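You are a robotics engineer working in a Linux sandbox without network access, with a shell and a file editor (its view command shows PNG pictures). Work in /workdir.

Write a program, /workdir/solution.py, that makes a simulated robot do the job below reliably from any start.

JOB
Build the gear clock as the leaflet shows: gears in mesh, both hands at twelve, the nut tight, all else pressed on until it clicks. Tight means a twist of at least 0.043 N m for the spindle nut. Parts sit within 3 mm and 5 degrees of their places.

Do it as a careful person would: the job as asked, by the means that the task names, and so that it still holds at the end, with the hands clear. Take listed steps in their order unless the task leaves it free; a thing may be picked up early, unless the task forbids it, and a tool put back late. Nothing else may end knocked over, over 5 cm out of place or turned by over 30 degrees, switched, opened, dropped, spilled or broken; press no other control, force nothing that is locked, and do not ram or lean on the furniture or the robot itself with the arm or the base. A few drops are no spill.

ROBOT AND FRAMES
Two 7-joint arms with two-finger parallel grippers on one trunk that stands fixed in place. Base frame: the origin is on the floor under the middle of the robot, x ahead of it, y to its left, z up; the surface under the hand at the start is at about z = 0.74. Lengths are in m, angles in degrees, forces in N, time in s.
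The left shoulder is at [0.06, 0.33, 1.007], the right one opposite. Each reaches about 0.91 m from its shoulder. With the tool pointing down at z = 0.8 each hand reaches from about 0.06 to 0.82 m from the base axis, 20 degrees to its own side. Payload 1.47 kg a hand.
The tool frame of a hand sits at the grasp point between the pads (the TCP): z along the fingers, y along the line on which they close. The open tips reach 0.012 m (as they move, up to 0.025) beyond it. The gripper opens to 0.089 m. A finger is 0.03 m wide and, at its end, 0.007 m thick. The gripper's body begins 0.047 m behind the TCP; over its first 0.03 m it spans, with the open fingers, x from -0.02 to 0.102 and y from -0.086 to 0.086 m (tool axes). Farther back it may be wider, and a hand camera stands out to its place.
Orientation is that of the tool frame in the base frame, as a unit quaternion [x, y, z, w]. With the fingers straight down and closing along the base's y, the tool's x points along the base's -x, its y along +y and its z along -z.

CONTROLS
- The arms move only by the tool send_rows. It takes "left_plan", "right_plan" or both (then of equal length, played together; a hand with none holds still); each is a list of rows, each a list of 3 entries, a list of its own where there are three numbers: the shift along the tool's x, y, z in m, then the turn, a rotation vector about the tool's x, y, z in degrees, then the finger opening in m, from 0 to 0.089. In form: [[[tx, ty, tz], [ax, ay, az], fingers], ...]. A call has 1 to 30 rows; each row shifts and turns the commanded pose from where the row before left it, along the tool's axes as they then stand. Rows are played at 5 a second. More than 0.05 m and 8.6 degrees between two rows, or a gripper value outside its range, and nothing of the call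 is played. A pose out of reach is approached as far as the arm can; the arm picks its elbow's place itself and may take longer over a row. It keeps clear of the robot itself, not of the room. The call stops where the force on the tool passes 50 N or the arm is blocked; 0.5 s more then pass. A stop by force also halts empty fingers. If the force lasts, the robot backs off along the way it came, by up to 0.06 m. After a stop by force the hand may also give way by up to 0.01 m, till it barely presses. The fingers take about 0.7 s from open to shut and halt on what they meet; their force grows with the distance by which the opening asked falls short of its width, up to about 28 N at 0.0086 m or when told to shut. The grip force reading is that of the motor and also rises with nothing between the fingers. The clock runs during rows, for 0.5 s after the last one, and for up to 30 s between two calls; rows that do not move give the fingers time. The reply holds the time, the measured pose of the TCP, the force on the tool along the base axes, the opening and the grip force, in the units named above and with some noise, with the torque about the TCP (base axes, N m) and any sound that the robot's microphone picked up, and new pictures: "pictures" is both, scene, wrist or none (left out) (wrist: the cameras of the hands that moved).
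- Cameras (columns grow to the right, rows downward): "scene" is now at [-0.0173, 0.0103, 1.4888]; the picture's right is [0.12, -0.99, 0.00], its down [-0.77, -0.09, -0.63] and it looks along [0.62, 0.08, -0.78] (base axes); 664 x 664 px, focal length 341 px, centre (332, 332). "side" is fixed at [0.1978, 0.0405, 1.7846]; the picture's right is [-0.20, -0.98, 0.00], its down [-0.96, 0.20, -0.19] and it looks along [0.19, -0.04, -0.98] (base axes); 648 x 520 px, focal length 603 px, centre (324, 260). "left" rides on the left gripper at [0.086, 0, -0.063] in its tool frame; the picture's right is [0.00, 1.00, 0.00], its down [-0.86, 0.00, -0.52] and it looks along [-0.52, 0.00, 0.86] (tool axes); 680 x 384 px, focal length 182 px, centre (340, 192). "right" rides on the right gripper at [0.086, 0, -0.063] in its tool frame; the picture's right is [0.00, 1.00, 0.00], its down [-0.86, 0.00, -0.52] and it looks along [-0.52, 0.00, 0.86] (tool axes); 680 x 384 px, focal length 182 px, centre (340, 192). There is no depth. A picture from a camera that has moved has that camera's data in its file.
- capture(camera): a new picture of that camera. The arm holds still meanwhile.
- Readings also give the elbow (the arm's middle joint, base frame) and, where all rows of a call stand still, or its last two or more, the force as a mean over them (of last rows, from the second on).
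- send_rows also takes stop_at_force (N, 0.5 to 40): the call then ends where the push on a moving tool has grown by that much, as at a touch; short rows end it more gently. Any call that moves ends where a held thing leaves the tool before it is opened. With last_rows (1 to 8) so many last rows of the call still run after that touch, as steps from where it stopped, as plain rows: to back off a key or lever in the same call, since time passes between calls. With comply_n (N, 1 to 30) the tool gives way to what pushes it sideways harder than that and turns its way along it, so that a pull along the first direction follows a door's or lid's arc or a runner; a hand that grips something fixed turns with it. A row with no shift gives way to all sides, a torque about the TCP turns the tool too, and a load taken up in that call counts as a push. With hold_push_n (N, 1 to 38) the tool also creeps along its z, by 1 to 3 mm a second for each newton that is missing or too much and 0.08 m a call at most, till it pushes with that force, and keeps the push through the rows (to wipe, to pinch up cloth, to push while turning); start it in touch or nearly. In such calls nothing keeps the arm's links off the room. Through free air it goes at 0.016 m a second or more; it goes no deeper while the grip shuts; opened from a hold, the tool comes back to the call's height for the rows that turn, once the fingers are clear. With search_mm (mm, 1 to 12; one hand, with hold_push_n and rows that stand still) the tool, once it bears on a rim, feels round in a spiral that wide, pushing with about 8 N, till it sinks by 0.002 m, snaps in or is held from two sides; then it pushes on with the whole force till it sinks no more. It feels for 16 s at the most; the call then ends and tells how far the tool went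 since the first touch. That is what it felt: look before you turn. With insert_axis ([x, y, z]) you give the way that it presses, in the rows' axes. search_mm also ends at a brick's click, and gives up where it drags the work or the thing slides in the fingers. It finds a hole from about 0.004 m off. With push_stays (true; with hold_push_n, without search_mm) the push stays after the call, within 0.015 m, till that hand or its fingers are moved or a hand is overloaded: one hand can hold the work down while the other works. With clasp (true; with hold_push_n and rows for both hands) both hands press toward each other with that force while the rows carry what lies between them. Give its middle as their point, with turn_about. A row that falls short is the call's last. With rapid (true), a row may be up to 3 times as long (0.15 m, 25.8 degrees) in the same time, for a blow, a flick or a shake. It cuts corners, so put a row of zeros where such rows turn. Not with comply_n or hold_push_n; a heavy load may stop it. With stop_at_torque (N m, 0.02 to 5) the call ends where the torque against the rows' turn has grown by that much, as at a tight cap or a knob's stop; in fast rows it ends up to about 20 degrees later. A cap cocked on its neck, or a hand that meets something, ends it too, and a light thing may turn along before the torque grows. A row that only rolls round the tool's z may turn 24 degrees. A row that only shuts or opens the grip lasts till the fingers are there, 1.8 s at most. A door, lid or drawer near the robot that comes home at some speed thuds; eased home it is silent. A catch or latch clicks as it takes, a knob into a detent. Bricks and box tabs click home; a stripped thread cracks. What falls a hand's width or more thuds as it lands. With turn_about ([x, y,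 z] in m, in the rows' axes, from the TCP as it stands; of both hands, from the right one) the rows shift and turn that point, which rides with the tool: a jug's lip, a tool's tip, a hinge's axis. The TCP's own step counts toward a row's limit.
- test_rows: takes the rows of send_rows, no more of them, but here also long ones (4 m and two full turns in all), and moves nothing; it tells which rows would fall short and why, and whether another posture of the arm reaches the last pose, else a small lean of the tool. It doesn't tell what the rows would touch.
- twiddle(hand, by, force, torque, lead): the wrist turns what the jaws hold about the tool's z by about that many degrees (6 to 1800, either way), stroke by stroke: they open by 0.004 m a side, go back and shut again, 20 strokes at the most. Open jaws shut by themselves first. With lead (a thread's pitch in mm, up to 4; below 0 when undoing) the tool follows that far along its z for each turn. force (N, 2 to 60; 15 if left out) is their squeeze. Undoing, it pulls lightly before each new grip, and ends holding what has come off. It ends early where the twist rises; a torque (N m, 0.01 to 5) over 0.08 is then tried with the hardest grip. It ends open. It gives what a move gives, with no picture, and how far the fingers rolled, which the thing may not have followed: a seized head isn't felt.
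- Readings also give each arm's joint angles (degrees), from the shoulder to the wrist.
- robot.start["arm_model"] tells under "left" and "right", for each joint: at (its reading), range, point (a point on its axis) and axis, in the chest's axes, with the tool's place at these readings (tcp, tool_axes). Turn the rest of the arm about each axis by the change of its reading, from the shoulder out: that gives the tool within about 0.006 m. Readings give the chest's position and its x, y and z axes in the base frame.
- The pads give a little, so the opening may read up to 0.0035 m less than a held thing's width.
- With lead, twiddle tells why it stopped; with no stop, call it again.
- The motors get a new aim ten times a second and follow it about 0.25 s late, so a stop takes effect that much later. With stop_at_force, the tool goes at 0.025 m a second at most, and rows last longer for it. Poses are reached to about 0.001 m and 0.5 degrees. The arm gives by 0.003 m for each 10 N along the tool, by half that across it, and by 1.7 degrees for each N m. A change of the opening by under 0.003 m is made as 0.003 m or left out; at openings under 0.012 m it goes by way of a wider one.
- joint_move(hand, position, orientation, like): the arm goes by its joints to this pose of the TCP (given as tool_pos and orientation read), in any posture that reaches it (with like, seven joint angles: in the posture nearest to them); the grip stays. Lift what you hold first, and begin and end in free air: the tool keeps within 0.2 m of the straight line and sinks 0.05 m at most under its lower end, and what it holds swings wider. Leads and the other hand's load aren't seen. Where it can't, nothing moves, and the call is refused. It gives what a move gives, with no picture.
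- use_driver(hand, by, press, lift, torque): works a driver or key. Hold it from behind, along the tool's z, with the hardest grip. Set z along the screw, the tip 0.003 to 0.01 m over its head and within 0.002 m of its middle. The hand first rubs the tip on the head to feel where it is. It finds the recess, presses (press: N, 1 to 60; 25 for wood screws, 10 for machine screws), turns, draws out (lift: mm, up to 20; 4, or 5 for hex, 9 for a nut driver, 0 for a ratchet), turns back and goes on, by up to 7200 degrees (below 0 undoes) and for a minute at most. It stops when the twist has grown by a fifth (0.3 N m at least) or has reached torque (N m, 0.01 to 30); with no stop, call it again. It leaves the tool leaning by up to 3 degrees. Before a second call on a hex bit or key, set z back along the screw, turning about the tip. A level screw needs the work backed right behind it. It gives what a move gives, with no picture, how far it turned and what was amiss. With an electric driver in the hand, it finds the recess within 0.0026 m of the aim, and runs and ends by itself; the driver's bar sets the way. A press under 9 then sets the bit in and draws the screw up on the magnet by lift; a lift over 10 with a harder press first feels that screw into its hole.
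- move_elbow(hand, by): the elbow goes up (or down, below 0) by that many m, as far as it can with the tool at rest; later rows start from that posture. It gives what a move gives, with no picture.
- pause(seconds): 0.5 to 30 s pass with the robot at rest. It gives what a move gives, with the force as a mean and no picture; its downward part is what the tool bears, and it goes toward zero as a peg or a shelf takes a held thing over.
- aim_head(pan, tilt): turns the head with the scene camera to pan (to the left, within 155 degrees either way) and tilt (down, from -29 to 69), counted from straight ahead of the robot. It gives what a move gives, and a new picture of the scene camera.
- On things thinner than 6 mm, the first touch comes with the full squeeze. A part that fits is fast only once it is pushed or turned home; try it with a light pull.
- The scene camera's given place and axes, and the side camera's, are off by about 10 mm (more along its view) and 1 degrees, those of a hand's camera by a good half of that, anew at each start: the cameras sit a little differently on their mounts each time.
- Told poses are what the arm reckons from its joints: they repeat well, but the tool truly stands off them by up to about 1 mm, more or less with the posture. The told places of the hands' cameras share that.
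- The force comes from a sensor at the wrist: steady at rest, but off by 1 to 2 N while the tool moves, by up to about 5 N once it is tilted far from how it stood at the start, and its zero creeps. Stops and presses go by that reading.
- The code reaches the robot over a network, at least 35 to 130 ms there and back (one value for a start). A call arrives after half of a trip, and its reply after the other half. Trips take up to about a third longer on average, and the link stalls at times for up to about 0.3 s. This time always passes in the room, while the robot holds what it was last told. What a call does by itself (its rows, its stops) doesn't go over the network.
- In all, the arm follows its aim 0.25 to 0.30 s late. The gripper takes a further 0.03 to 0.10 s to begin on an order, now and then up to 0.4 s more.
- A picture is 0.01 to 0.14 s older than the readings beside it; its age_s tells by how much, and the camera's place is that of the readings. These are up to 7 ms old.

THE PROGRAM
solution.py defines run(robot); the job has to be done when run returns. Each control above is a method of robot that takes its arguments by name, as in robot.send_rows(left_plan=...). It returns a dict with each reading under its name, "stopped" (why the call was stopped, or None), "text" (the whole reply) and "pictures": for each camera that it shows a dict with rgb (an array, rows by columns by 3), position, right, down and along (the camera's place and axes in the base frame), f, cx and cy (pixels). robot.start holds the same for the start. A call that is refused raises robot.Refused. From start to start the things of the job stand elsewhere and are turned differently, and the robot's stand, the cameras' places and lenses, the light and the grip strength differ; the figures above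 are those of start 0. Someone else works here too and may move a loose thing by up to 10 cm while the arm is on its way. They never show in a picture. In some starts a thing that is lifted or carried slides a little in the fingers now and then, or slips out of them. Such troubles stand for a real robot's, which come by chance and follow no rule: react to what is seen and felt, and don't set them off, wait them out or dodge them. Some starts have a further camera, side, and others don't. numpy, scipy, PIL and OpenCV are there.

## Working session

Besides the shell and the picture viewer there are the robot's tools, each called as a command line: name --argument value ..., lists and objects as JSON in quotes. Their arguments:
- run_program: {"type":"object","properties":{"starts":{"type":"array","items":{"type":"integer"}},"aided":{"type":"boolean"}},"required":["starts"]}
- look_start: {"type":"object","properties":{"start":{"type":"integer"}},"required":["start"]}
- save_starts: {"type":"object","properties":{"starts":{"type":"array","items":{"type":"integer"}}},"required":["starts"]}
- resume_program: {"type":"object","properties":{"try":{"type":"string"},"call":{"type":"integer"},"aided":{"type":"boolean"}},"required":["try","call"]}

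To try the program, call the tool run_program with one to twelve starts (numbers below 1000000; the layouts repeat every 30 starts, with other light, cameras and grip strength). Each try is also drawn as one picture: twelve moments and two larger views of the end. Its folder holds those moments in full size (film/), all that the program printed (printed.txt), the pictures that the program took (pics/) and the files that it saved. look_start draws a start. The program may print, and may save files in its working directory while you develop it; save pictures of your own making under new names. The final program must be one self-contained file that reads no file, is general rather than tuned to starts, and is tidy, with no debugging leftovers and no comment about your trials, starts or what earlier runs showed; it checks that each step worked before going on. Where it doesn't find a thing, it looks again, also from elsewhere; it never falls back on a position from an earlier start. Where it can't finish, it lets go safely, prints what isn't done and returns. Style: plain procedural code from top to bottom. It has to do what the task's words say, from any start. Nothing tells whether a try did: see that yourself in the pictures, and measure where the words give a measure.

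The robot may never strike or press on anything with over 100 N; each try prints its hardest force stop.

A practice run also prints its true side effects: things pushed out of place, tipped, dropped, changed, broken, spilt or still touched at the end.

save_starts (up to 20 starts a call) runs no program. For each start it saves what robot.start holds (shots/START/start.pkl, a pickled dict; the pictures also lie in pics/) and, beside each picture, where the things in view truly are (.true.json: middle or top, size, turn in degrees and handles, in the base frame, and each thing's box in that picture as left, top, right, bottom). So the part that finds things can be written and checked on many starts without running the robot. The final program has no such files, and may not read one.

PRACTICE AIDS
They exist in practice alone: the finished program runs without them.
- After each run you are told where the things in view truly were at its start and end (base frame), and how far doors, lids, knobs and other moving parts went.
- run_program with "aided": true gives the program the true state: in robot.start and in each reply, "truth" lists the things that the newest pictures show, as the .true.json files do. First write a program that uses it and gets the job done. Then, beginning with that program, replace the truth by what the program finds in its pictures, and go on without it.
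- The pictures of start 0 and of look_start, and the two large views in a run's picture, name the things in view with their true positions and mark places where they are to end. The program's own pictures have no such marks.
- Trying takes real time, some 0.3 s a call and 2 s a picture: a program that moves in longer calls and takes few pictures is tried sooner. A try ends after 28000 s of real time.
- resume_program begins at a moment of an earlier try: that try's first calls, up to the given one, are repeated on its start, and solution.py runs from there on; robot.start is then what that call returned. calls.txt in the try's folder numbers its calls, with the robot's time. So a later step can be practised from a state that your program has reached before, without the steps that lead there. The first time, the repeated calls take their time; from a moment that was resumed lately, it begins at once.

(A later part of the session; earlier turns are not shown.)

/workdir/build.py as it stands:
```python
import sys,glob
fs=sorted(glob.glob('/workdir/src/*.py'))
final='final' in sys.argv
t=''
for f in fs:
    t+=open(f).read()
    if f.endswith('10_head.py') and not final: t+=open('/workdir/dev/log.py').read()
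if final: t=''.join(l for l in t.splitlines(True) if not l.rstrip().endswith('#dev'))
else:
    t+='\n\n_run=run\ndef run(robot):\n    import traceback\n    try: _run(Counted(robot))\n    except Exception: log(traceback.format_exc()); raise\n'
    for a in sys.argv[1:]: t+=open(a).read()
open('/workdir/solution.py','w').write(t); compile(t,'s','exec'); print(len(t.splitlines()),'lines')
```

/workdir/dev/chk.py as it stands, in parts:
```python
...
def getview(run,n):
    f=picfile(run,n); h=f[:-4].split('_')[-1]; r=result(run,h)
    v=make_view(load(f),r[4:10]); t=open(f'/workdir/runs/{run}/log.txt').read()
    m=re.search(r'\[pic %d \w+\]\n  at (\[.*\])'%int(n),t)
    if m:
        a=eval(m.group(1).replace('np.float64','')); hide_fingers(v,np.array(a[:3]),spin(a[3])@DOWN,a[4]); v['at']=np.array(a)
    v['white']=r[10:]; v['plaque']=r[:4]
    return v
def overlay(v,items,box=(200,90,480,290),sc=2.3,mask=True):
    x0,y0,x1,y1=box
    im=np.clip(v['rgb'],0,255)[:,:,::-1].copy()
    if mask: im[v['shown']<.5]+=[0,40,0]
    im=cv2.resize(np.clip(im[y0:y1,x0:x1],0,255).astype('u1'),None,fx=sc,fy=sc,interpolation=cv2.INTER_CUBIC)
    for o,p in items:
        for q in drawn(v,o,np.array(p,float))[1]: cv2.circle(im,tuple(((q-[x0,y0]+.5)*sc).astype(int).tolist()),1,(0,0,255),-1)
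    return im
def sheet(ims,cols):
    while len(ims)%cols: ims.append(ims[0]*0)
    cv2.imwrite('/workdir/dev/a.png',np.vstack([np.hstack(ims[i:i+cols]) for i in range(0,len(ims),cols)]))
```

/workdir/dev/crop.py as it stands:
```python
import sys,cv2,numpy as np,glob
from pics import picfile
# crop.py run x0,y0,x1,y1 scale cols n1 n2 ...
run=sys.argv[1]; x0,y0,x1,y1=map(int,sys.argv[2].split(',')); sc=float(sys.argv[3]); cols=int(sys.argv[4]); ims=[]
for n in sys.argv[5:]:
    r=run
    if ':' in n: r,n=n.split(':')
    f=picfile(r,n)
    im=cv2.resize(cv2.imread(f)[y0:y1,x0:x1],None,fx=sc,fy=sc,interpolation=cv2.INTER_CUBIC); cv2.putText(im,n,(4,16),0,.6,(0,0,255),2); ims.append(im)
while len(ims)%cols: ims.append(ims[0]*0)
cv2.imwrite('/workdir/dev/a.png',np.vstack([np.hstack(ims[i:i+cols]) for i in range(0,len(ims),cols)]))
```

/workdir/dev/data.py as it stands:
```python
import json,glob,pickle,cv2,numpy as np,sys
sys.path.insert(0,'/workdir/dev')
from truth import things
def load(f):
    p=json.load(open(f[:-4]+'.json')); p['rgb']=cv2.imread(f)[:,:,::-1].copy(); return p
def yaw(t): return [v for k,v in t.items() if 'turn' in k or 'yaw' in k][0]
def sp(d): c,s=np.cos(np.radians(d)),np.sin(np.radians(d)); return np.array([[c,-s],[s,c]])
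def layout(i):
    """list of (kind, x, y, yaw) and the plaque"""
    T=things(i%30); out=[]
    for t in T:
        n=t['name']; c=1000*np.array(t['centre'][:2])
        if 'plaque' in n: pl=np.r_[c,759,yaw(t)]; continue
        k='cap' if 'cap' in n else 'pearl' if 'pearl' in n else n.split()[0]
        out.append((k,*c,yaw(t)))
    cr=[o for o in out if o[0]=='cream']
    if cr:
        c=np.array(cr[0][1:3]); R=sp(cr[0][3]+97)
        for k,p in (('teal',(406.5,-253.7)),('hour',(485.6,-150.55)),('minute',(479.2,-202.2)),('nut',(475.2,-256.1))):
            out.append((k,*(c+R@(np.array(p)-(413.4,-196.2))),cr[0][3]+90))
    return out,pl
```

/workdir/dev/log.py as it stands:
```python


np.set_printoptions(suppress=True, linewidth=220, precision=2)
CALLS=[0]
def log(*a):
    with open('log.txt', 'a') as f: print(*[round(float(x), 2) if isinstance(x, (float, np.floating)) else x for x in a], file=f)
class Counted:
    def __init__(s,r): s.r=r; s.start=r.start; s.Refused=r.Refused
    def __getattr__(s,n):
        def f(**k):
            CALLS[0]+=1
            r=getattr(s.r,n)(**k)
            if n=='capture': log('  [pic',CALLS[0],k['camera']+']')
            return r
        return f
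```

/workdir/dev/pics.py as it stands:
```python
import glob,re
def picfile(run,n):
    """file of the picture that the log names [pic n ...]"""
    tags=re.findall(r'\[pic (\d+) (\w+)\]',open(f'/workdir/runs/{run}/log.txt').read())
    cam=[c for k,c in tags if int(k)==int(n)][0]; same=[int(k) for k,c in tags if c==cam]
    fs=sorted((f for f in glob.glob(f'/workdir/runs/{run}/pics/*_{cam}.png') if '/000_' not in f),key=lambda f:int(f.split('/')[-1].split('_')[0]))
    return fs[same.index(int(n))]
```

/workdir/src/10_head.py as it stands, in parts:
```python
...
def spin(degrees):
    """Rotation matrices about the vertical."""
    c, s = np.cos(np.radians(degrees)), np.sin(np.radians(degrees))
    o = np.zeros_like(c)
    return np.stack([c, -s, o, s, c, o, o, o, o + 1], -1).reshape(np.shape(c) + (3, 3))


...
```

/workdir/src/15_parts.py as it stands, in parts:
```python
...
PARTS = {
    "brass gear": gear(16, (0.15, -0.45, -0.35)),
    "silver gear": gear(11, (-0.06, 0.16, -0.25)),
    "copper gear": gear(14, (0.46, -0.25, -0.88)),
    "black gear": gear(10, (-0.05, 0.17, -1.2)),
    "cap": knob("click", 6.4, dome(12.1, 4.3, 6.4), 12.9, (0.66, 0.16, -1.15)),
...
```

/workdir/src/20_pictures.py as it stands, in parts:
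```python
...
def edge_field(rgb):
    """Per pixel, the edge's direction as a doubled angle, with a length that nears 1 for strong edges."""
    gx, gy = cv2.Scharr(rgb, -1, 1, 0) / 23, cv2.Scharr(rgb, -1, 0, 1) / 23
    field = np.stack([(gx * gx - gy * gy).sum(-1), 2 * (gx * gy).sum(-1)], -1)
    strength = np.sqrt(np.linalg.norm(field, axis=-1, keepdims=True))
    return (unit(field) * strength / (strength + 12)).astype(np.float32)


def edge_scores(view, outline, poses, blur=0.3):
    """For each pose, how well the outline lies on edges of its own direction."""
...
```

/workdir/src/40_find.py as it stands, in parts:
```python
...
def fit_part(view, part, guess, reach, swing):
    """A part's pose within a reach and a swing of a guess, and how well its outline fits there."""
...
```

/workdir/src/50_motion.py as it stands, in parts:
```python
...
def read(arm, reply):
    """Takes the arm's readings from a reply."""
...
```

View /workdir/dev/a.png

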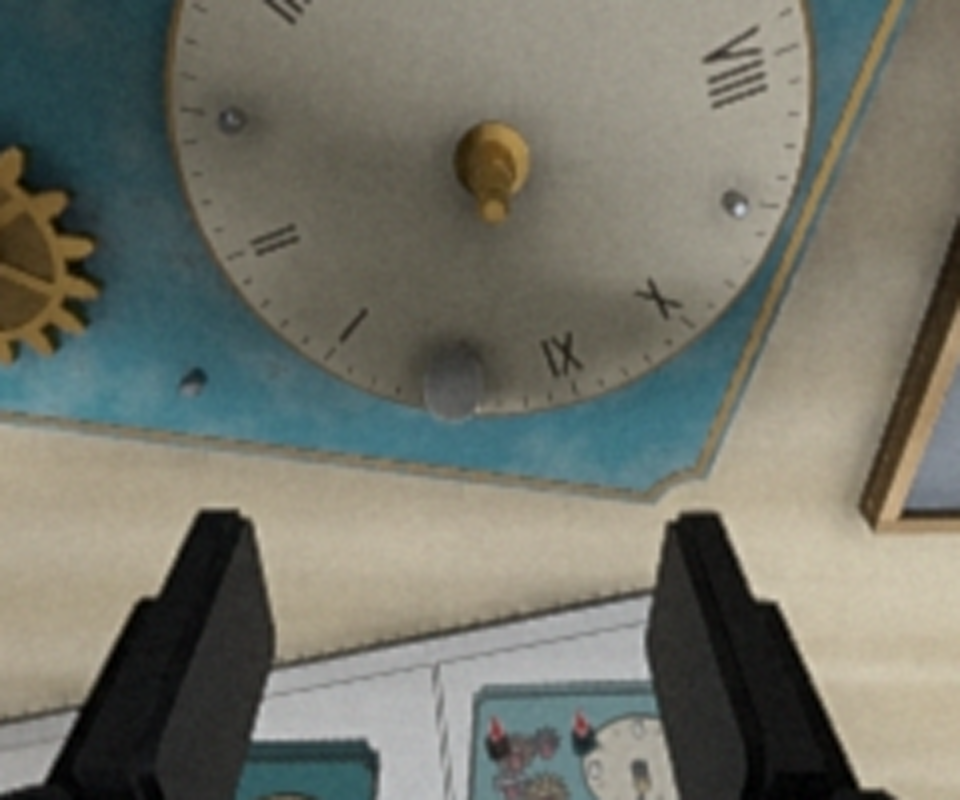

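```bash
cd /workdir && grep -n "=====" runs/006_start0/log.txt; awk '/===== pearl/{c++} c==1' runs/006_start0/log.txt | cut -c1-200 | head -60; python3 - <<'EOF'
import pickle
L=pickle.load(open('/workdir/runs/006_start0/log.pkl','rb'))
print(type(L),len(L))
for i,r in enumerate(L):
    if isinstance(r,dict) and r.get('heard'): print(i,r['heard'],r.get('clock'))
    elif not isinstance(r,dict) and i<2: print(r)
EOF
```

```text
1:===== brass
13:===== silver
27:===== copper
41:===== black
55:===== cap
73:===== cap
91:===== cap
109:===== cap
127:===== pearl
143:===== pearl
161:===== hour
179:===== minute
196:===== rose
214:===== nut
===== pearl
at [ 366.1 -136.9  773.6] e [-0.2  0.4  0.5] [-0.1  0.1  0.1] t 204.5 F [0.2, 0.1, 0.1] M 0.0 gap 23.4 0.0  
grip [ 366.1 -136.9  773.6] e [-0.2  0.4  0.5] [-0.1  0.1  0.1] t 205.7 F [0.0, 0.2, 0.0] M 0.01 gap 0.0 22.6  
lift [ 365.9 -136.5  823.5] e [-0.4  0.8  0.4] [0.  0.2 0.1] t 206.9 F [0.1, 0.0, 0.0] M 0.0 gap 0.0 22.9  
hover [430.4  82.3 801.3] e [0.6 0.7 0.4] [-0.1  0.2  0.2] t 210.2 F [-0.1, 0.0, -0.1] M 0.01 gap 0.0 23.0  
pearl plaque [419.64  85.9  759.23 173.93] 249 held shift [-2.47 -0.97 -0.  ] yaw -0.0 0.0 0.19 corr [ 2.36 -1.89]
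  align err [-0.24 -0.19]
lower 3 [433.1  80.9 791. ] e [0. 0. 0.] [-0.1  0.2  0.2] t 214.1 F [-0.3, -0.2, 1.0] M 0.01 gap 0.0 22.2 stopped in row 10 (right hand): the force on the tool changed by as much as was asked; the com
     bottom at 4.2
lower 8 [433.4  80.7 791. ] e [0. 0. 0.] [-0.1  0.2  0.2] t 216.0 F [-0.1, 0.4, 0.7] M 0.0 gap 0.0 22.9 stopped in row 7 (right hand): the force on the tool changed by as much as was asked; the comman
     bottom at 4.2
lower 15 [433.   80.8 791. ] e [0. 0. 0.] [0.1 0.1 0.2] t 218.1 F [0.1, 0.3, 0.6] M 0.01 gap 0.0 22.9 stopped in row 8 (right hand): the force on the tool changed by as much as was asked; the commande
     bottom at 4.2
lower 25 [433.4  81.1 790.8] e [ 0.4  0.3 11.8] [ 0.3 -0.1  0.2] t 221.1 F [-5.8, -6.4, 21.7] M 0.01 gap 0.0 23.1  
     bottom at 4.0
open [433.6  81.6 790.3] e [ 0.6  0.8 11.3] [0.  0.1 0.2] t 222.9 F [0.1, 0.1, 0.0] M 0.0 gap 19.9 0.1  
<class 'list'> 27
```

```bash
cd /workdir && sed -n 143,240p runs/006_start0/log.txt | cut -c1-170; cat runs/006_start0/calls.txt | grep -v "send_rows$\|capture$" | head; grep -n -i "snap\|heard" -r runs/00[6-9]_start0/log.txt runs/010_start0/log.txt runs/00[6-9]_start0/printed.txt | cut -c1-220 | head -30
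```

```text
===== pearl
at [ 360.1 -187.6  772.1] e [-0.4 -0.1 -1. ] [ 0.1 -0.   0.1] t 228.8 F [0.1, 0.3, 0.1] M 0.01 gap 24.1 0.0  
grip [ 360.1 -187.6  772.1] e [-0.4 -0.1 -1. ] [ 0.1 -0.   0.1] t 230.1 F [0.1, -0.1, 0.1] M 0.0 gap 11.5 28.2  
lift [ 359.7 -188.4  822.2] e [-0.8 -0.9 -0.9] [0.1 0.1 0.1] t 231.3 F [0.0, 0.1, -0.1] M 0.0 gap 11.5 27.2  
hover [471.4  29.2 799.2] e [-0.8 -0.4 -0.1] [0.1 0.1 0.2] t 234.6 F [0.0, 0.3, 0.1] M 0.01 gap 11.5 28.0  
pearl plaque [419.37  85.56 759.19 174.  ] 210 held shift [ 0.04  0.75 -0.  ] yaw 0.0 0.0 0.62 corr [ 0.32 -0.61]
  align err [-0.68  0.39]
  align err [ 0.52 -0.71]
  align err [-0.68  0.19]
lower 3 [471.4  29.1 792.9] e [0. 0. 0.] [0.  0.1 0.2] t 240.7 F [0.0, 0.1, 0.1] M 0.01 gap 11.5 27.8 stopped in row 6 (right hand): the force on the tool changed by as m
     bottom at 7.6
lower 8 [471.4  28.9 792.7] e [0. 0. 0.] [0.  0.1 0.2] t 242.2 F [0.1, -0.3, 0.2] M 0.0 gap 11.5 28.6 stopped in row 5 (right hand): the force on the tool changed by as m
     bottom at 7.4
lower 15 [471.2  28.7 789.5] e [0. 0. 0.] [-0.1  0.   0.2] t 244.5 F [0.2, 0.0, -5.0] M 0.0 gap 11.5 28.0 stopped in row 8 (right hand): the force on the tool changed by 
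     bottom at 4.2
lower 25 [472.1  29.4 786.9] e [0.9 0.7 9.4] [-0.  -0.2 -0. ] t 247.5 F [-3.7, -7.4, 12.8] M -0.01 gap 11.9 28.2  
     bottom at 1.6
open [472.1  29.3 786.9] e [0.9 0.6 9.4] [-0.  -0.2 -0. ] t 249.2 F [0.1, -0.1, -0.1] M 0.01 gap 20.3 0.0  
===== hour
at [ 485.8 -150.9  776.3] e [0.  0.5 2.7] [ 0.1 -0.1 -0.1] t 254.6 F [0.1, 0.1, 0.0] M 0.01 gap 28.3 0.0  
grip [ 485.8 -150.8  776.6] e [0.  0.6 3. ] [ 0.1 -0.1 -0.1] t 255.8 F [0.1, 0.3, 0.5] M 0.01 gap 16.8 28.1  
lift [ 485.5 -150.6  826.1] e [-0.3  0.8  2.5] [ 0.1 -0.  -0.1] t 257.0 F [0.2, 0.2, 0.0] M 0.01 gap 16.8 27.8  
hover [476.6  76.9 828.8] e [0.2 1.6 3. ] [ 0.1 -0.2 -0. ] t 261.5 F [0.2, 0.1, -0.5] M 0.01 gap 16.8 28.0  
hour plaque [420.12  86.71 758.92 174.15] 302 held shift [-0.11  0.19 -0.  ] yaw -95.5 -96.0 0.66 corr [ 0.36 -0.37]
  align err [0.06 0.93]
  align err [ 0.36 -0.27]
  align err [ 0.36 -0.07]
lower 3 [476.8  76.  802. ] e [0. 0. 0.] [ 0.1 -0.2 -0. ] t 269.0 F [0.2, 0.2, -0.2] M 0.02 gap 16.8 28.0 stopped in row 18 (right hand): the force on the tool changed by
     bottom at 12.5
lower 8 [477.4  76.  794.9] e [0. 0. 0.] [ 0.1 -0.2 -0. ] t 272.1 F [0.2, -0.1, 0.8] M 0.01 gap 16.8 27.9 stopped in row 12 (right hand): the force on the tool changed by
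     bottom at 5.4
lower 15 [477.9  77.5 790. ] e [0.5 1.5 7.1] [ 0.1 -0.3 -0.1] t 275.1 F [-2.8, -2.5, 11.4] M 0.01 gap 16.8 28.5  
     bottom at 0.5
lower 25 [478.1  78.2 785.7] e [ 0.7  2.2 14.8] [ 0.2 -0.1 -0.2] t 278.1 F [-8.4, -6.9, 25.1] M -0.01 gap 16.8 27.4  
     bottom at -3.8
open [478.1  78.  785.8] e [ 0.7  2.  14.9] [ 0.1  0.1 -0.2] t 279.8 F [-0.1, 0.3, 0.1] M 0.01 gap 24.8 0.0  
===== minute
at [ 479.2 -202.1  773.5] e [ 0.   0.2 -0.1] [ 0.2 -0.  -0.3] t 286.6 F [0.2, 0.2, -0.1] M 0.02 gap 24.8 0.1  
grip [ 479.2 -202.1  773.7] e [0.  0.2 0.1] [ 0.2 -0.   0.2] t 287.8 F [0.2, 0.0, 0.1] M 0.01 gap 14.0 28.3  
lift [ 479.  -202.   823.4] e [-0.2  0.3 -0.2] [0.4 0.1 0.1] t 289.0 F [0.3, -0.1, -0.2] M 0.01 gap 14.0 28.0  
hover [478.   77.7 822.6] e [ 0.5  0.9 -0. ] [ 0.1 -0.1 -0.2] t 293.5 F [0.3, 0.0, 0.1] M 0.02 gap 14.0 27.6  
minute plaque [420.26  86.83 759.06 174.16] 301 held shift [ 0.03  0.   -0.  ] yaw -95.9 -96.0 0.77 corr [-0.35 -0.72]
  align err [0.95 0.68]
  align err [-0.25  0.18]
lower 3 [478.   76.9 815.7] e [0. 0. 0.] [ 0.1 -0.1 -0.2] t 297.4 F [0.0, 0.2, -0.1] M 0.02 gap 14.0 27.7 stopped in row 5 (right hand): the force on the tool changed by 
     bottom at 28.9
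lower 8 [478.   76.9 808.3] e [0. 0. 0.] [ 0.1 -0.1 -0.2] t 300.6 F [0.0, 0.2, 0.0] M 0.02 gap 14.0 27.8 stopped in row 12 (right hand): the force on the tool changed by 
     bottom at 21.5
lower 15 [477.5  76.7 801.4] e [-0.5 -0.2  5.1] [-0.  -0.2 -0.2] t 303.6 F [-3.6, -4.4, 7.3] M 0.02 gap 14.0 27.9  
     bottom at 14.6
lower 25 [478.   78.2 797.5] e [ 0.   1.3 13.2] [ 0.2 -0.2 -0.2] t 306.6 F [-9.5, -8.3, 22.0] M 0.0 gap 14.0 28.1  
     bottom at 10.7
open [478.   78.1 797.8] e [ 0.   1.2 13.5] [ 0.1 -0.1 -0.2] t 308.7 F [0.2, 0.1, 0.0] M 0.02 gap 22.0 0.1  
===== rose
at [ 413.5 -196.8  773.4] e [-0.2 -0.1  0.3] [-0.1  0.2 -0. ] t 315.0 F [0.0, 0.1, -0.2] M 0.01 gap 40.9 0.0  
grip [ 413.4 -196.7  773.5] e [-0.3 -0.   0.4] [-0.1  0.2 -0. ] t 316.3 F [0.0, 0.4, 0.3] M 0.02 gap 29.0 27.7  
lift [ 413.2 -196.5  823.9] e [-0.5  0.2  0.8] [-0.1  0.2 -0. ] t 317.5 F [0.2, 0.0, -0.2] M 0.0 gap 29.0 27.9  
hover [413.9  22.8 799.4] e [-0.8  0.2  0.8] [ 0.3 -0.1  0.1] t 320.5 F [0.1, 0.1, 0.0] M 0.02 gap 29.0 27.8  
rose plaque [420.    86.46 759.34 174.38] 210 held shift [0.47 0.27 0.  ] yaw 0.0 0.0 0.55 corr [ 0.29 -0.73]
  align err [-0.71  0.17]
  align err [0.39 0.27]
  align err [-1.01 -1.03]
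lower 3 [414.   22.2 790.7] e [0. 0. 0.] [ 0.4 -0.2 -0. ] t 327.2 F [0.0, -0.1, -0.1] M 0.01 gap 29.0 27.8 stopped in row 8 (right hand): the force on the tool changed by
     bottom at 3.9
lower 8 [414.   22.1 787. ] e [0. 0. 0.] [ 0.3 -0.1  0.1] t 329.7 F [0.1, -0.1, 1.0] M 0.01 gap 29.0 27.8 stopped in row 9 (right hand): the force on the tool changed by 
     bottom at 0.2
lower 15 [414.   22.1 787. ] e [0. 0. 0.] [ 0.3 -0.1  0.1] t 332.2 F [-0.4, -0.4, 1.7] M 0.01 gap 29.0 27.8 stopped in row 10 (right hand): the force on the tool changed 
     bottom at 0.2
lower 25 [414.4  22.2 785.6] e [ 0.4  0.1 10.6] [ 0.4 -0.3 -0. ] t 335.2 F [-6.5, -7.6, 22.1] M 0.01 gap 29.0 28.2  {'heard': 'snap'}
     bottom at -1.2
open [414.3  22.1 785.5] e [ 0.3  0.  10.5] [ 0.4 -0.3 -0. ] t 336.8 F [0.0, 0.3, -0.1] M 0.02 gap 37.4 0.0  
===== nut
at [ 475.5 -256.7  772.2] e [-0.8 -1.  -0.9] [ 0.2  0.1 -0. ] t 342.8 F [0.0, 0.4, 0.0] M 0.01 gap 25.5 0.0  
grip [ 475.4 -256.7  772.2] e [-0.9 -1.  -0.9] [ 0.2  0.1 -0. ] t 344.0 F [0.1, 0.4, 0.1] M 0.01 gap 13.6 27.8  
lift [ 475.  -256.6  822. ] e [-1.3 -0.9 -1.1] [ 0.3 -0.1 -0. ] t 345.2 F [0.0, 0.5, -0.3] M 0.01 gap 13.6 27.7  
hover [477.   74.6 821.1] e [-0.5 -1.6 -0.4] [0.2 0.1 0.1] t 348.9 F [0.1, 0.2, 0.0] M 0.01 gap 13.6 27.7  
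nut plaque [419.6   86.62 759.08 174.28] 227 held shift [-0.15  0.22  0.  ] yaw -0.0 0.0 0.77 corr [0.17 1.4 ]
  align err [-0.23 -0.3 ]
lower 3 [477.7  76.1 813.1] e [0. 0. 0.] [0.2 0.1 0.1] t 351.9 F [-0.1, 0.0, 0.1] M 0.0 gap 13.6 28.2 stopped in row 5 (right hand): the force on the tool changed by as m
     bottom at 27.8
runs/006_start0/log.txt:68:lower 15 [373.9  52.9 800.3] e [0. 0. 0.] [ 0.1 -0.1 -0.2] t 107.8 F [0.3, 0.1, 0.0] M 0.0 gap 12.9 27.5 stopped in row 7 (left hand): the force on the tool changed by as much as was asked; the
runs/006_start0/log.txt:86:lower 15 [337.4  70.9 801.2] e [0. 0. 0.] [ 0.1 -0.1 -0.2] t 135.5 F [0.2, 0.0, 0.3] M -0.01 gap 12.9 28.1 stopped in row 7 (left hand): the force on the tool changed by as much as was asked; t
runs/006_start0/log.txt:104:lower 15 [344.7 108.6 800.8] e [0. 0. 0.] [-0.1 -0.3 -0.1] t 163.9 F [0.6, -0.2, -0.7] M 0.0 gap 12.9 27.6 stopped in row 9 (left hand): the force on the tool changed by as much as was asked; 
runs/006_start0/log.txt:122:lower 15 [380.5 118.  799.7] e [0. 0. 0.] [ 0.1  0.  -0.1] t 191.6 F [-0.8, 0.3, -0.7] M -0.01 gap 12.9 28.2 stopped in row 7 (left hand): the force on the tool changed by as much as was asked
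runs/006_start0/log.txt:156:lower 15 [471.2  28.7 789.5] e [0. 0. 0.] [-0.1  0.   0.2] t 244.5 F [0.2, 0.0, -5.0] M 0.0 gap 11.5 28.0 stopped in row 8 (right hand): the force on the tool changed by as much as was asked; 
runs/006_start0/log.txt:211:lower 25 [414.4  22.2 785.6] e [ 0.4  0.1 10.6] [ 0.4 -0.3 -0. ] t 335.2 F [-6.5, -7.6, 22.1] M 0.01 gap 29.0 28.2  {'heard': 'snap'}
runs/007_start0/log.txt:99:twiddle [479.   75.6 812.3] e [ 1.4 -0.5 -0.6] [ -0.3   0.1 -73.3] t 493.4 F [0.0, 0.8, 0.0] M 0.01 gap 14.0 27.6 it has come off its thread and is still held {'heard': 'snap, snap', 'fingers r
runs/008_start0/log.txt:11:lower 20 [477.5  76.7 796.8] e [0. 0. 0.] [-0.1  0.4 -0.1] t 288.0 F [-0.9, -1.0, 2.4] M 0.0 gap 8.0 0.0 stopped in row 14 (right hand): the force on the tool changed by as much as was asked; t
runs/008_start0/log.txt:34:lower 16 [477.9  78.5 806.7] e [0. 0. 0.] [ 0.3  0.3 -0. ] t 326.5 F [0.0, 0.2, 0.0] M 0.01 gap 8.0 0.0 stopped in row 12 (right hand): the force on the tool changed by as much as was asked; th
```

```bash
cd /workdir && cat > dev/x_pearl.py <<'EOF'

def run(robot):
    r=robot.start
    def show(tag,r):
        print(tag,'p',np.round(1000*np.array(r['right_tool_pos']),1),'gap',r['right_finger_gap'],'F',r['right_force'],'heard',r.get('heard'),'stop',(r.get('stopped') or '')[:18])
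    def mv(dz,n,g,**k):
        r=robot.send_rows(right_plan=[[[0,0,dz/1000],[0,0,0],g/1000]]*n,**k); return r
    show('start',r)
    show('up',mv(-5,1,0)); show('open',mv(0,3,22))
    show('down',mv(1,15,22,stop_at_force=4)); show('rest',mv(0,2,22))
    show('shut',mv(0,3,0))
    for i in range(3): show('pull',mv(-0.6,2,0)); 
    for i in range(3): show('back',mv(0.6,2,0)); 
    for i in range(8): show('push',mv(0.6,2,0)); 
    show('open',mv(0,3,22))
    show('up',mv(-20,2,22))
EOF
python3 build.py dev/x_pearl.py
```

```text
1213 lines
```

resume_program --try "014_start32" --call 392

```text
start 32: the program ran to its end; ended at 626 s after 21 calls; force stops 0; side effects: none; picture: runs/016_start32/film.png
truly, at the start (base frame, m): clock plaque middle [0.483, 0.008, 0.764], turned -100.0 degrees; brass gear middle [0.418, 0.227, 0.752], turned 22.0 degrees; silver gear middle [0.416, 0.307, 0.752], turned -13.0 degrees; copper gear middle [0.498, 0.309, 0.752], turned 8.0 degrees; black gear middle [0.5, 0.227, 0.752], turned -20.0 degrees; red axle cap middle [0.4, 0.377, 0.752], turned -90.0 degrees; red axle cap middle [0.446, 0.377, 0.752], turned -90.0 degrees; red axle cap middle [0.492, 0.377, 0.752], turned -90.0 degrees; red axle cap middle [0.538, 0.377, 0.752], turned -90.0 degrees; hour pearl middle [0.402, -0.195, 0.753], turned -90.0 degrees; hour pearl middle [0.402, -0.247, 0.753], turned -90.0 degrees; hour pearl middle [0.402, -0.299, 0.753], turned -90.0 degrees; hour pearl middle [0.402, -0.351, 0.753], turned -90.0 degrees; cream rose stud middle [0.456, -0.249, 0.756], turned -90.0 degrees; pink rose stud middle [0.456, -0.365, 0.756], turned -90.0 degrees; brown rose stud middle [0.456, -0.191, 0.756], turned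 -90.0 degrees
truly, at the end (base frame, m): clock plaque middle [0.483, 0.008, 0.764], turned -100.0 degrees; brass gear middle [0.513, -0.04, 0.766], turned 1.0 degrees; silver gear middle [0.492, -0.076, 0.766], turned -100.0 degrees; copper gear middle [0.455, -0.066, 0.766], turned -25.0 degrees; black gear middle [0.449, -0.03, 0.766], turned -31.0 degrees; red axle cap middle [0.449, -0.03, 0.78], turned -175.0 degrees; red axle cap middle [0.455, -0.065, 0.779], turned -155.0 degrees; red axle cap middle [0.513, -0.04, 0.78], turned -120.0 degrees; red axle cap middle [0.492, -0.075, 0.779], turned -132.0 degrees; hour pearl middle [0.402, -0.195, 0.753], turned -90.0 degrees; hour pearl middle [0.543, 0.057, 0.769], turned -71.0 degrees; hour pearl middle [0.402, -0.299, 0.753], turned -90.0 degrees; hour pearl middle [0.402, -0.351, 0.753], turned -90.0 degrees; cream rose stud middle [0.456, -0.249, 0.756], turned -90.0 degrees; pink rose stud middle [0.456, -0.365, 0.756], turned -90.0 degrees; brown rose stud middle [0.456, -0.191, 0.756], turned -90.0 degrees
start p [543.7  56.9 800.8] gap 0.0 F [0.0, -0.2, 0.7] heard None stop stopped in row 8 (
up p [543.8  56.4 805.9] gap 0.0 F [0.0, 0.1, -0.1] heard None stop 
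open p [543.8  56.5 805.9] gap 0.022 F [-0.2, -0.2, -0.1] heard None stop 
down p [544.1  56.9 790.1] gap 0.022 F [-0.1, -0.3, -0.1] heard None stop 
rest p [544.1  57.  790.4] gap 0.022 F [0.0, 0.0, 0.0] heard None stop 
shut p [543.6  56.6 790.3] gap 0.012 F [1.2, 0.1, 0.1] heard None stop 
pull p [543.6  56.1 791.3] gap 0.012 F [0.7, -0.2, 0.1] heard None stop 
pull p [543.6  56.4 793.1] gap 0.012 F [0.1, 0.2, -0.1] heard None stop 
pull p [543.6  56.4 794.1] gap 0.012 F [0.0, -0.4, 0.0] heard None stop 
back p [543.8  56.2 793. ] gap 0.012 F [0.2, 0.0, 0.0] heard None stop 
back p [543.6  56.3 791.8] gap 0.012 F [0.1, -0.1, -0.2] heard None stop 
back p [543.7  56.2 791.2] gap 0.012 F [0.2, -0.1, -0.2] heard None stop 
push p [543.8  56.5 790.2] gap 0.012 F [-0.2, -0.1, 1.9] heard None stop 
push p [544.   56.6 790.2] gap 0.012 F [-0.7, -0.6, 3.8] heard None stop 
push p [544.   56.6 790.1] gap 0.012 F [0.4, -0.9, 5.3] heard None stop 
push p [544.   56.6 790.1] gap 0.012 F [-0.6, -1.7, 6.6] heard None stop 
push p [544.   56.6 790.1] gap 0.012 F [-1.7, -2.5, 8.2] heard None stop 
push p [544.1  56.7 790. ] gap 0.012 F [-2.9, -3.7, 11.5] heard None stop 
push p [544.1  56.7 790. ] gap 0.012 F [-3.8, -4.6, 13.3] heard None stop 
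push p [544.1  56.7 789.9] gap 0.012 F [-4.4, -5.2, 14.9] heard None stop 
open p [543.9  56.5 790.2] gap 0.0217 F [0.2, -0.2, 0.0] heard None stop 
up p [543.3  56.3 820.5] gap 0.0217 F [0.0, 0.0, -0.2] heard None stop
```

```bash
cd /workdir && cat > dev/x_pearl.py <<'EOF'

def run(robot):
    r=robot.start
    def show(tag,r):
        print(tag,'p',np.round(1000*np.array(r['right_tool_pos']),1),'gap',r['right_finger_gap'],'F',r['right_force'],'heard',r.get('heard'),'stop',(r.get('stopped') or '')[:18])
        return r
    def mv(dz,n,g,dx=0,dy=0,**k):
        r=robot.send_rows(right_plan=[[[dx/1000,dy/1000,dz/1000],[0,0,0],g/1000]]*n,**k); return r
    r=show('start',r)
    R=Rotation.from_quat(r['right_orientation']).as_matrix()
    for i in range(14):
        f=np.array(r['right_force']); c=R.T@np.r_[f[:2]*0.3,0]
        r=show('push',mv(0.6,2,0,c[0]/2,c[1]/2))
        if r.get('heard'): break
    show('up',mv(-20,2,0))
EOF
python3 build.py dev/x_pearl.py
```

```text
1212 lines
```

resume_program --try "014_start32" --call 392

```text
start 32: the program ran to its end; ended at 611 s after 10 calls; force stops 0; side effects: none; picture: runs/017_start32/film.png
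truly, at the start (base frame, m): clock plaque middle [0.483, 0.008, 0.764], turned -100.0 degrees; brass gear middle [0.418, 0.227, 0.752], turned 22.0 degrees; silver gear middle [0.416, 0.307, 0.752], turned -13.0 degrees; copper gear middle [0.498, 0.309, 0.752], turned 8.0 degrees; black gear middle [0.5, 0.227, 0.752], turned -20.0 degrees; red axle cap middle [0.4, 0.377, 0.752], turned -90.0 degrees; red axle cap middle [0.446, 0.377, 0.752], turned -90.0 degrees; red axle cap middle [0.492, 0.377, 0.752], turned -90.0 degrees; red axle cap middle [0.538, 0.377, 0.752], turned -90.0 degrees; hour pearl middle [0.402, -0.195, 0.753], turned -90.0 degrees; hour pearl middle [0.402, -0.247, 0.753], turned -90.0 degrees; hour pearl middle [0.402, -0.299, 0.753], turned -90.0 degrees; hour pearl middle [0.402, -0.351, 0.753], turned -90.0 degrees; cream rose stud middle [0.456, -0.249, 0.756], turned -90.0 degrees; pink rose stud middle [0.456, -0.365, 0.756], turned -90.0 degrees; brown rose stud middle [0.456, -0.191, 0.756], turned -90.0 degrees
truly, at the end (base frame, m): clock plaque middle [0.483, 0.008, 0.764], turned -100.0 degrees; brass gear middle [0.513, -0.04, 0.766], turned 1.0 degrees; silver gear middle [0.492, -0.076, 0.766], turned -100.0 degrees; copper gear middle [0.455, -0.066, 0.766], turned -25.0 degrees; black gear middle [0.449, -0.03, 0.766], turned -31.0 degrees; red axle cap middle [0.449, -0.03, 0.78], turned -175.0 degrees; red axle cap middle [0.455, -0.066, 0.779], turned -155.0 degrees; red axle cap middle [0.512, -0.04, 0.78], turned -120.0 degrees; red axle cap middle [0.492, -0.076, 0.779], turned -133.0 degrees; hour pearl middle [0.402, -0.195, 0.753], turned -90.0 degrees; hour pearl middle [0.543, 0.056, 0.768], turned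 -72.0 degrees; hour pearl middle [0.402, -0.299, 0.753], turned -90.0 degrees; hour pearl middle [0.402, -0.351, 0.753], turned -90.0 degrees; cream rose stud middle [0.456, -0.249, 0.756], turned -90.0 degrees; pink rose stud middle [0.456, -0.365, 0.756], turned -90.0 degrees; brown rose stud middle [0.456, -0.191, 0.756], turned -90.0 degrees
start p [543.7  56.9 800.8] gap 0.0 F [0.0, -0.2, 0.7] heard None stop stopped in row 8 (
push p [543.7  56.9 800.7] gap 0.0 F [-0.1, -0.6, 2.0] heard None stop 
push p [543.8  57.  800.5] gap 0.0 F [-0.7, -1.0, 3.8] heard None stop 
push p [543.5  56.7 800.5] gap 0.0 F [0.3, 0.1, 4.5] heard None stop 
push p [543.9  56.8 800.3] gap 0.0 F [-0.5, -0.7, 7.5] heard None stop 
push p [544.1  56.9 800.2] gap 0.0 F [-1.1, -1.0, 8.9] heard None stop 
push p [544.1  56.8 800.2] gap 0.0 F [-1.1, -1.0, 10.8] heard None stop 
push p [544.1  56.7 800.1] gap 0.0 F [-0.6, -0.5, 10.9] heard None stop 
push p [544.3  56.6 799.9] gap 0.0 F [-0.1, -0.7, 12.3] heard None stop 
push p [544.1  56.3 799.1] gap 0.0 F [-1.3, -1.2, 13.1] heard snap stop 
up p [541.8  54.2 829.7] gap 0.0 F [0.2, -0.1, 0.1] heard None stop
```

```bash
cd /workdir/dev && grep -n -B3 "  held" ../runs/014_start32/log.txt | grep "pic\|held" | cut -c1-150; python3 crop.py 014_start32 280,150,400,270 3 4 228 258 276 302 322 342 375 390
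```

```text
80-  [pic 57 left]
83:  held [-0.8   0.61 -0.  ] 0.1 score 0.54 off [-0.26  0.9 ] -0.0
112-  [pic 107 left]
115:  held [-0.88  1.03 -0.  ] 0.6 score 0.38 off [0.66 1.38] -1.27
132-  [pic 131 left]
135:  held [ 0.47  0.25 -0.  ] -0.17 score 0.42 off [0.68 0.71] -0.44
152-  [pic 162 left]
155:  held [-0.04  0.26 -0.  ] -0.25 score 0.34 off [0.41 0.9 ] 0.3
182-  [pic 193 left]
185:  held [-0.06  1.1  -0.  ] 0.0 score 0.53 off [-0.86  1.65] -0.0
187-  [pic 201 left]
190:  held [ 1.41 -0.25 -0.  ] 0.0 score 0.62 off [ 1.65 -0.83] -0.0
210-  [pic 229 left]
213:  held [-0.73  1.03 -0.  ] 0.0 score 0.56 off [-1.53  1.52] -0.0
233-  [pic 258 left]
236:  held [-0.73  0.27 -0.  ] 0.0 score 0.25 off [-1.37  0.49] -0.0
249-  [pic 278 left]
252:  held [-0.63  0.51 -0.  ] 0.0 score 0.32 off [-0.84  0.13] -0.0
270-  [pic 302 left]
273:  held [ 5.35 -0.49  0.  ] 0.0 score 0.19 off [ 5.65 -0.17] -0.0
284-  [pic 322 left]
287:  held [ 4.32 -0.7  -0.  ] 0.0 score 0.21 off [ 5.57 -0.7 ] -0.0
298-  [pic 342 left]
301:  held [ 0.38  0.5  -0.  ] 0.0 score 0.26 off [1.06 0.6 ] -0.0
328-  [pic 375 right]
331:  held [-0.24  0.71 -0.  ] 0.0 score 0.38 off [0.29 1.05] 0.0Traceback (most recent call last):
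  File "/workdir/dev/crop.py", line 8, in <module>
    f=picfile(r,n)
  File "/workdir/dev/pics.py", line 5, in picfile
    cam=[c for k,c in tags if int(k)==int(n)][0]; same=[int(k) for k,c in tags if c==cam]
        ~~~~~~~~~~~~~~~~~~~~~~~~~~~~~~~~~~~~~^^^
IndexError: list index out of range
```

View /workdir/dev/a.png

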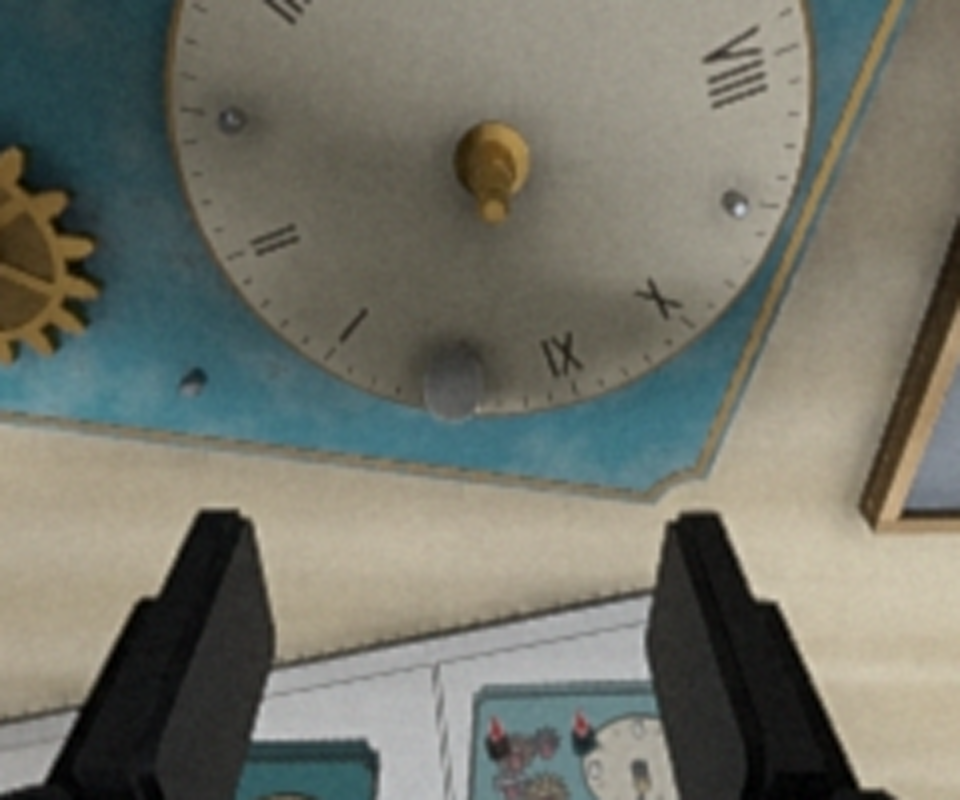

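```bash
cd /workdir/dev && python3 crop.py 014_start32 290,170,390,260 3 5 57 107 131 162 229 258 278 302 342 375
```

```text
(no output)
```

View /workdir/dev/a.png

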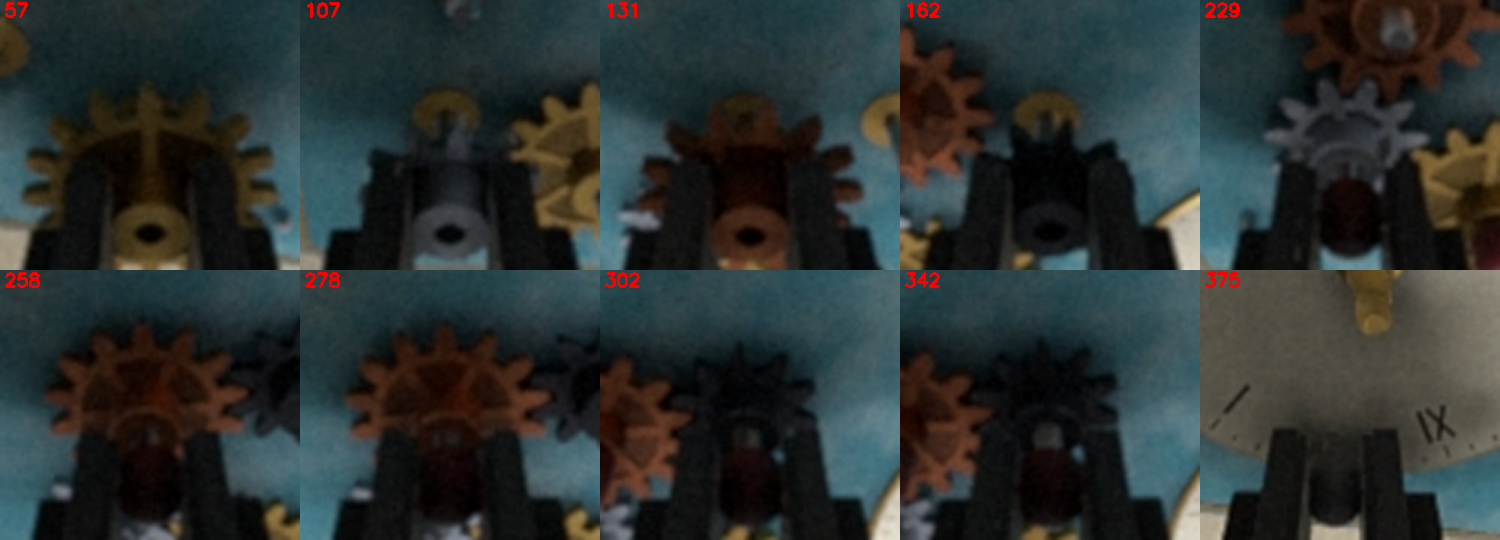

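```bash
cd /workdir/dev && cat > t20.py <<'EOF'
exec(open('chk.py').read())
run='014_start32'
items=[(57,'brass gear'),(107,'silver gear'),(131,'copper gear'),(162,'black gear'),(193,'cap'),(229,'cap'),(258,'cap'),(278,'cap'),(302,'cap'),(322,'cap'),(342,'cap'),(375,'pearl')]
t=open(f'../runs/{run}/log.txt').read()
ims=[]
for n,name in items:
    v=getview(run,n); part=PARTS[name]
    i=t.index('[pic %d '%n); g=re.findall(r'grip \S+ \[(.*?)\]',t[:i])[-1]; held=np.array(g.split(),float); held[1]=0
    a=v['at']; base=np.r_[a[:3]+spin(a[3])@held[:3],a[3]+held[3]]
    for tag,f in (('lin',lambda r:r),('sqrt',lambda r:24*np.sqrt(r+4)),('log',lambda r:90*np.log(r+20))):
        rgb=f(v['rgb']).astype('f4'); w=dict(v,rgb=rgb,edges=edge_field(rgb))
        xs=np.arange(-6,6.1,1)
        prof=[max(edge_scores(w,part.outline,base+np.r_[spin(a[3])@[x,y,0],0],0.7) for y in (0,.5,1)) for x in xs]
        p,s=fit_part(w,part,base,5,20)
        print(n,name[:6],tag,np.round(100*np.array(prof)).astype(int),(spin(-a[3])@(p-base)[:3])[:2],round(p[3]-base[3],1),round(s,2))
    w=dict(v,rgb=np.clip(90*np.log(v['rgb']+20)-270,0,255))
    ims.append(overlay(w,[(part.outline,p)],(290,170,390,260),3,False))
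sheet(ims,4)
EOF
python3 t20.py
```

```text
57 brass  lin [ 4  3  4 14 35 47 41 23 10  3  2  3  0] [-0.82  0.62] 0.1 0.54
57 brass  sqrt [ 5  3  5 18 42 56 48 27 12  4  2  3  0] [-0.83  0.6 ] -0.0 0.62
57 brass  log [ 4  3  4 17 40 53 45 25 11  3  1  3  0] [-0.83  0.57] -0.1 0.59
107 silver lin [ 8  7  1  5 22 32 28 14  5  7 12 11  6] [-0.88  1.03] 0.6 0.38
107 silver sqrt [ 9  8  1  7 27 38 33 16  6  7 13 13  7] [-1.03  0.92] 0.3 0.45
107 silver log [ 8  7  0  6 25 36 31 15  5  6 11 11  6] [-1.11  0.96] 0.5 0.41
131 copper lin [-2  0  0 -2  2 17 35 36 20  6  1  1  2] [0.47 0.26] -0.2 0.42
131 copper sqrt [-2  0  1 -1  3 22 42 42 24  8  2  1  2] [0.46 0.19] 0.0 0.48
131 copper log [-2  1  1 -1  3 21 40 40 23  7  1  0  1] [0.35 0.18] 0.2 0.45
162 black  lin [ 7  7  4  5 14 27 30 18  6  2  3  4  2] [-0.05  0.22] -0.5 0.36
162 black  sqrt [10 10  7  7 17 34 39 24  8  2  4  6  4] [0.06 0.28] -0.4 0.44
162 black  log [10 10  7  7 17 33 38 23  8  2  4  6  4] [0.11 0.29] -0.3 0.42
193 cap lin [ 7  8  6 12 23 35 49 45 26  8  5  6  5] [-0.06  0.77] 0.0 0.51
193 cap sqrt [12 16 12 15 26 37 53 52 32 13 11 10  7] [-0.07  1.28] 0.0 0.6
193 cap log [12 16 12 15 25 36 52 49 30 12 10 10  7] [-0.08  1.31] 0.0 0.6
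229 cap lin [ 8  9 10 18 32 49 52 39 15  9  9 13 20] [-0.61  0.27] 0.0 0.57
229 cap sqrt [11 14 14 22 37 56 60 48 20 12 11 15 21] [-0.53 -0.24] 0.0 0.6
229 cap log [10 13 14 22 37 54 57 45 19 11 10 12 17] [-0.59 -0.39] 0.0 0.55
258 cap lin [10  7 10 14 18 23 21 14  7  3  1 -3  0] [-0.69  0.44] 0.0 0.24
258 cap sqrt [15 12 17 22 24 28 29 21  9  3  1 -4  0] [-0.35 -0.09] 0.0 0.27
258 cap log [15 12 16 21 23 27 29 20  9  3  0 -3  0] [-0.25  0.05] 0.0 0.29
278 cap lin [16 10 14 14 19 26 22  4 -6 -2  1 -2 -3] [-0.63  0.5 ] 0.0 0.32
278 cap sqrt [25 17 23 22 23 31 29  9 -3  0  5  0 -2] [-0.6   0.83] 0.0 0.43
278 cap log [24 17 22 21 22 30 29 10 -2  0  5  0 -2] [-0.9   0.51] 0.0 0.36
302 cap lin [12 11  5  6 12 15 11  2  0  4 11 17 14] [ 5.28 -0.51] -0.0 0.19
302 cap sqrt [19 18 10  9 16 20 15  5  2  7 14 19 15] [ 5.06 -0.45] -0.0 0.21
302 cap log [18 17  9  9 16 20 15  5  2  7 13 18 14] [ 4.98 -0.09] 0.0 0.25
322 cap lin [10  3  4 11 15 13  6  1  6 13 17 18 15] [ 4.33 -0.68] 0.0 0.21
322 cap sqrt [15  7  8 16 21 17 11  4  8 16 22 22 21] [4.95 0.26] 0.0 0.24
322 cap log [15  7  8 16 21 16 11  4  8 16 21 21 20] [4.89 0.21] 0.0 0.23
342 cap lin [11 12  7  0  3 13 23 23 16 14 18 18 11] [0.36 0.5 ] 0.0 0.26
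342 cap sqrt [17 18 12  2  5 16 29 30 22 18 21 20 12] [0.39 0.9 ] 0.0 0.34
342 cap log [17 17 12  2  5 16 29 29 22 18 20 18 11] [0.16 0.88] 0.0 0.35
375 pearl lin [ 5  5  7 13 25 35 36 25 10  5  7  8  5] [-0.24  0.8 ] 0.0 0.4
375 pearl sqrt [ 4  5  8 15 29 38 39 27 11  7 10 10  6] [-0.46  0.78] 0.0 0.44
375 pearl log [ 3  4  7 14 28 37 37 25 10  7 10  9  5] [-0.59  0.78] 0.0 0.43
```

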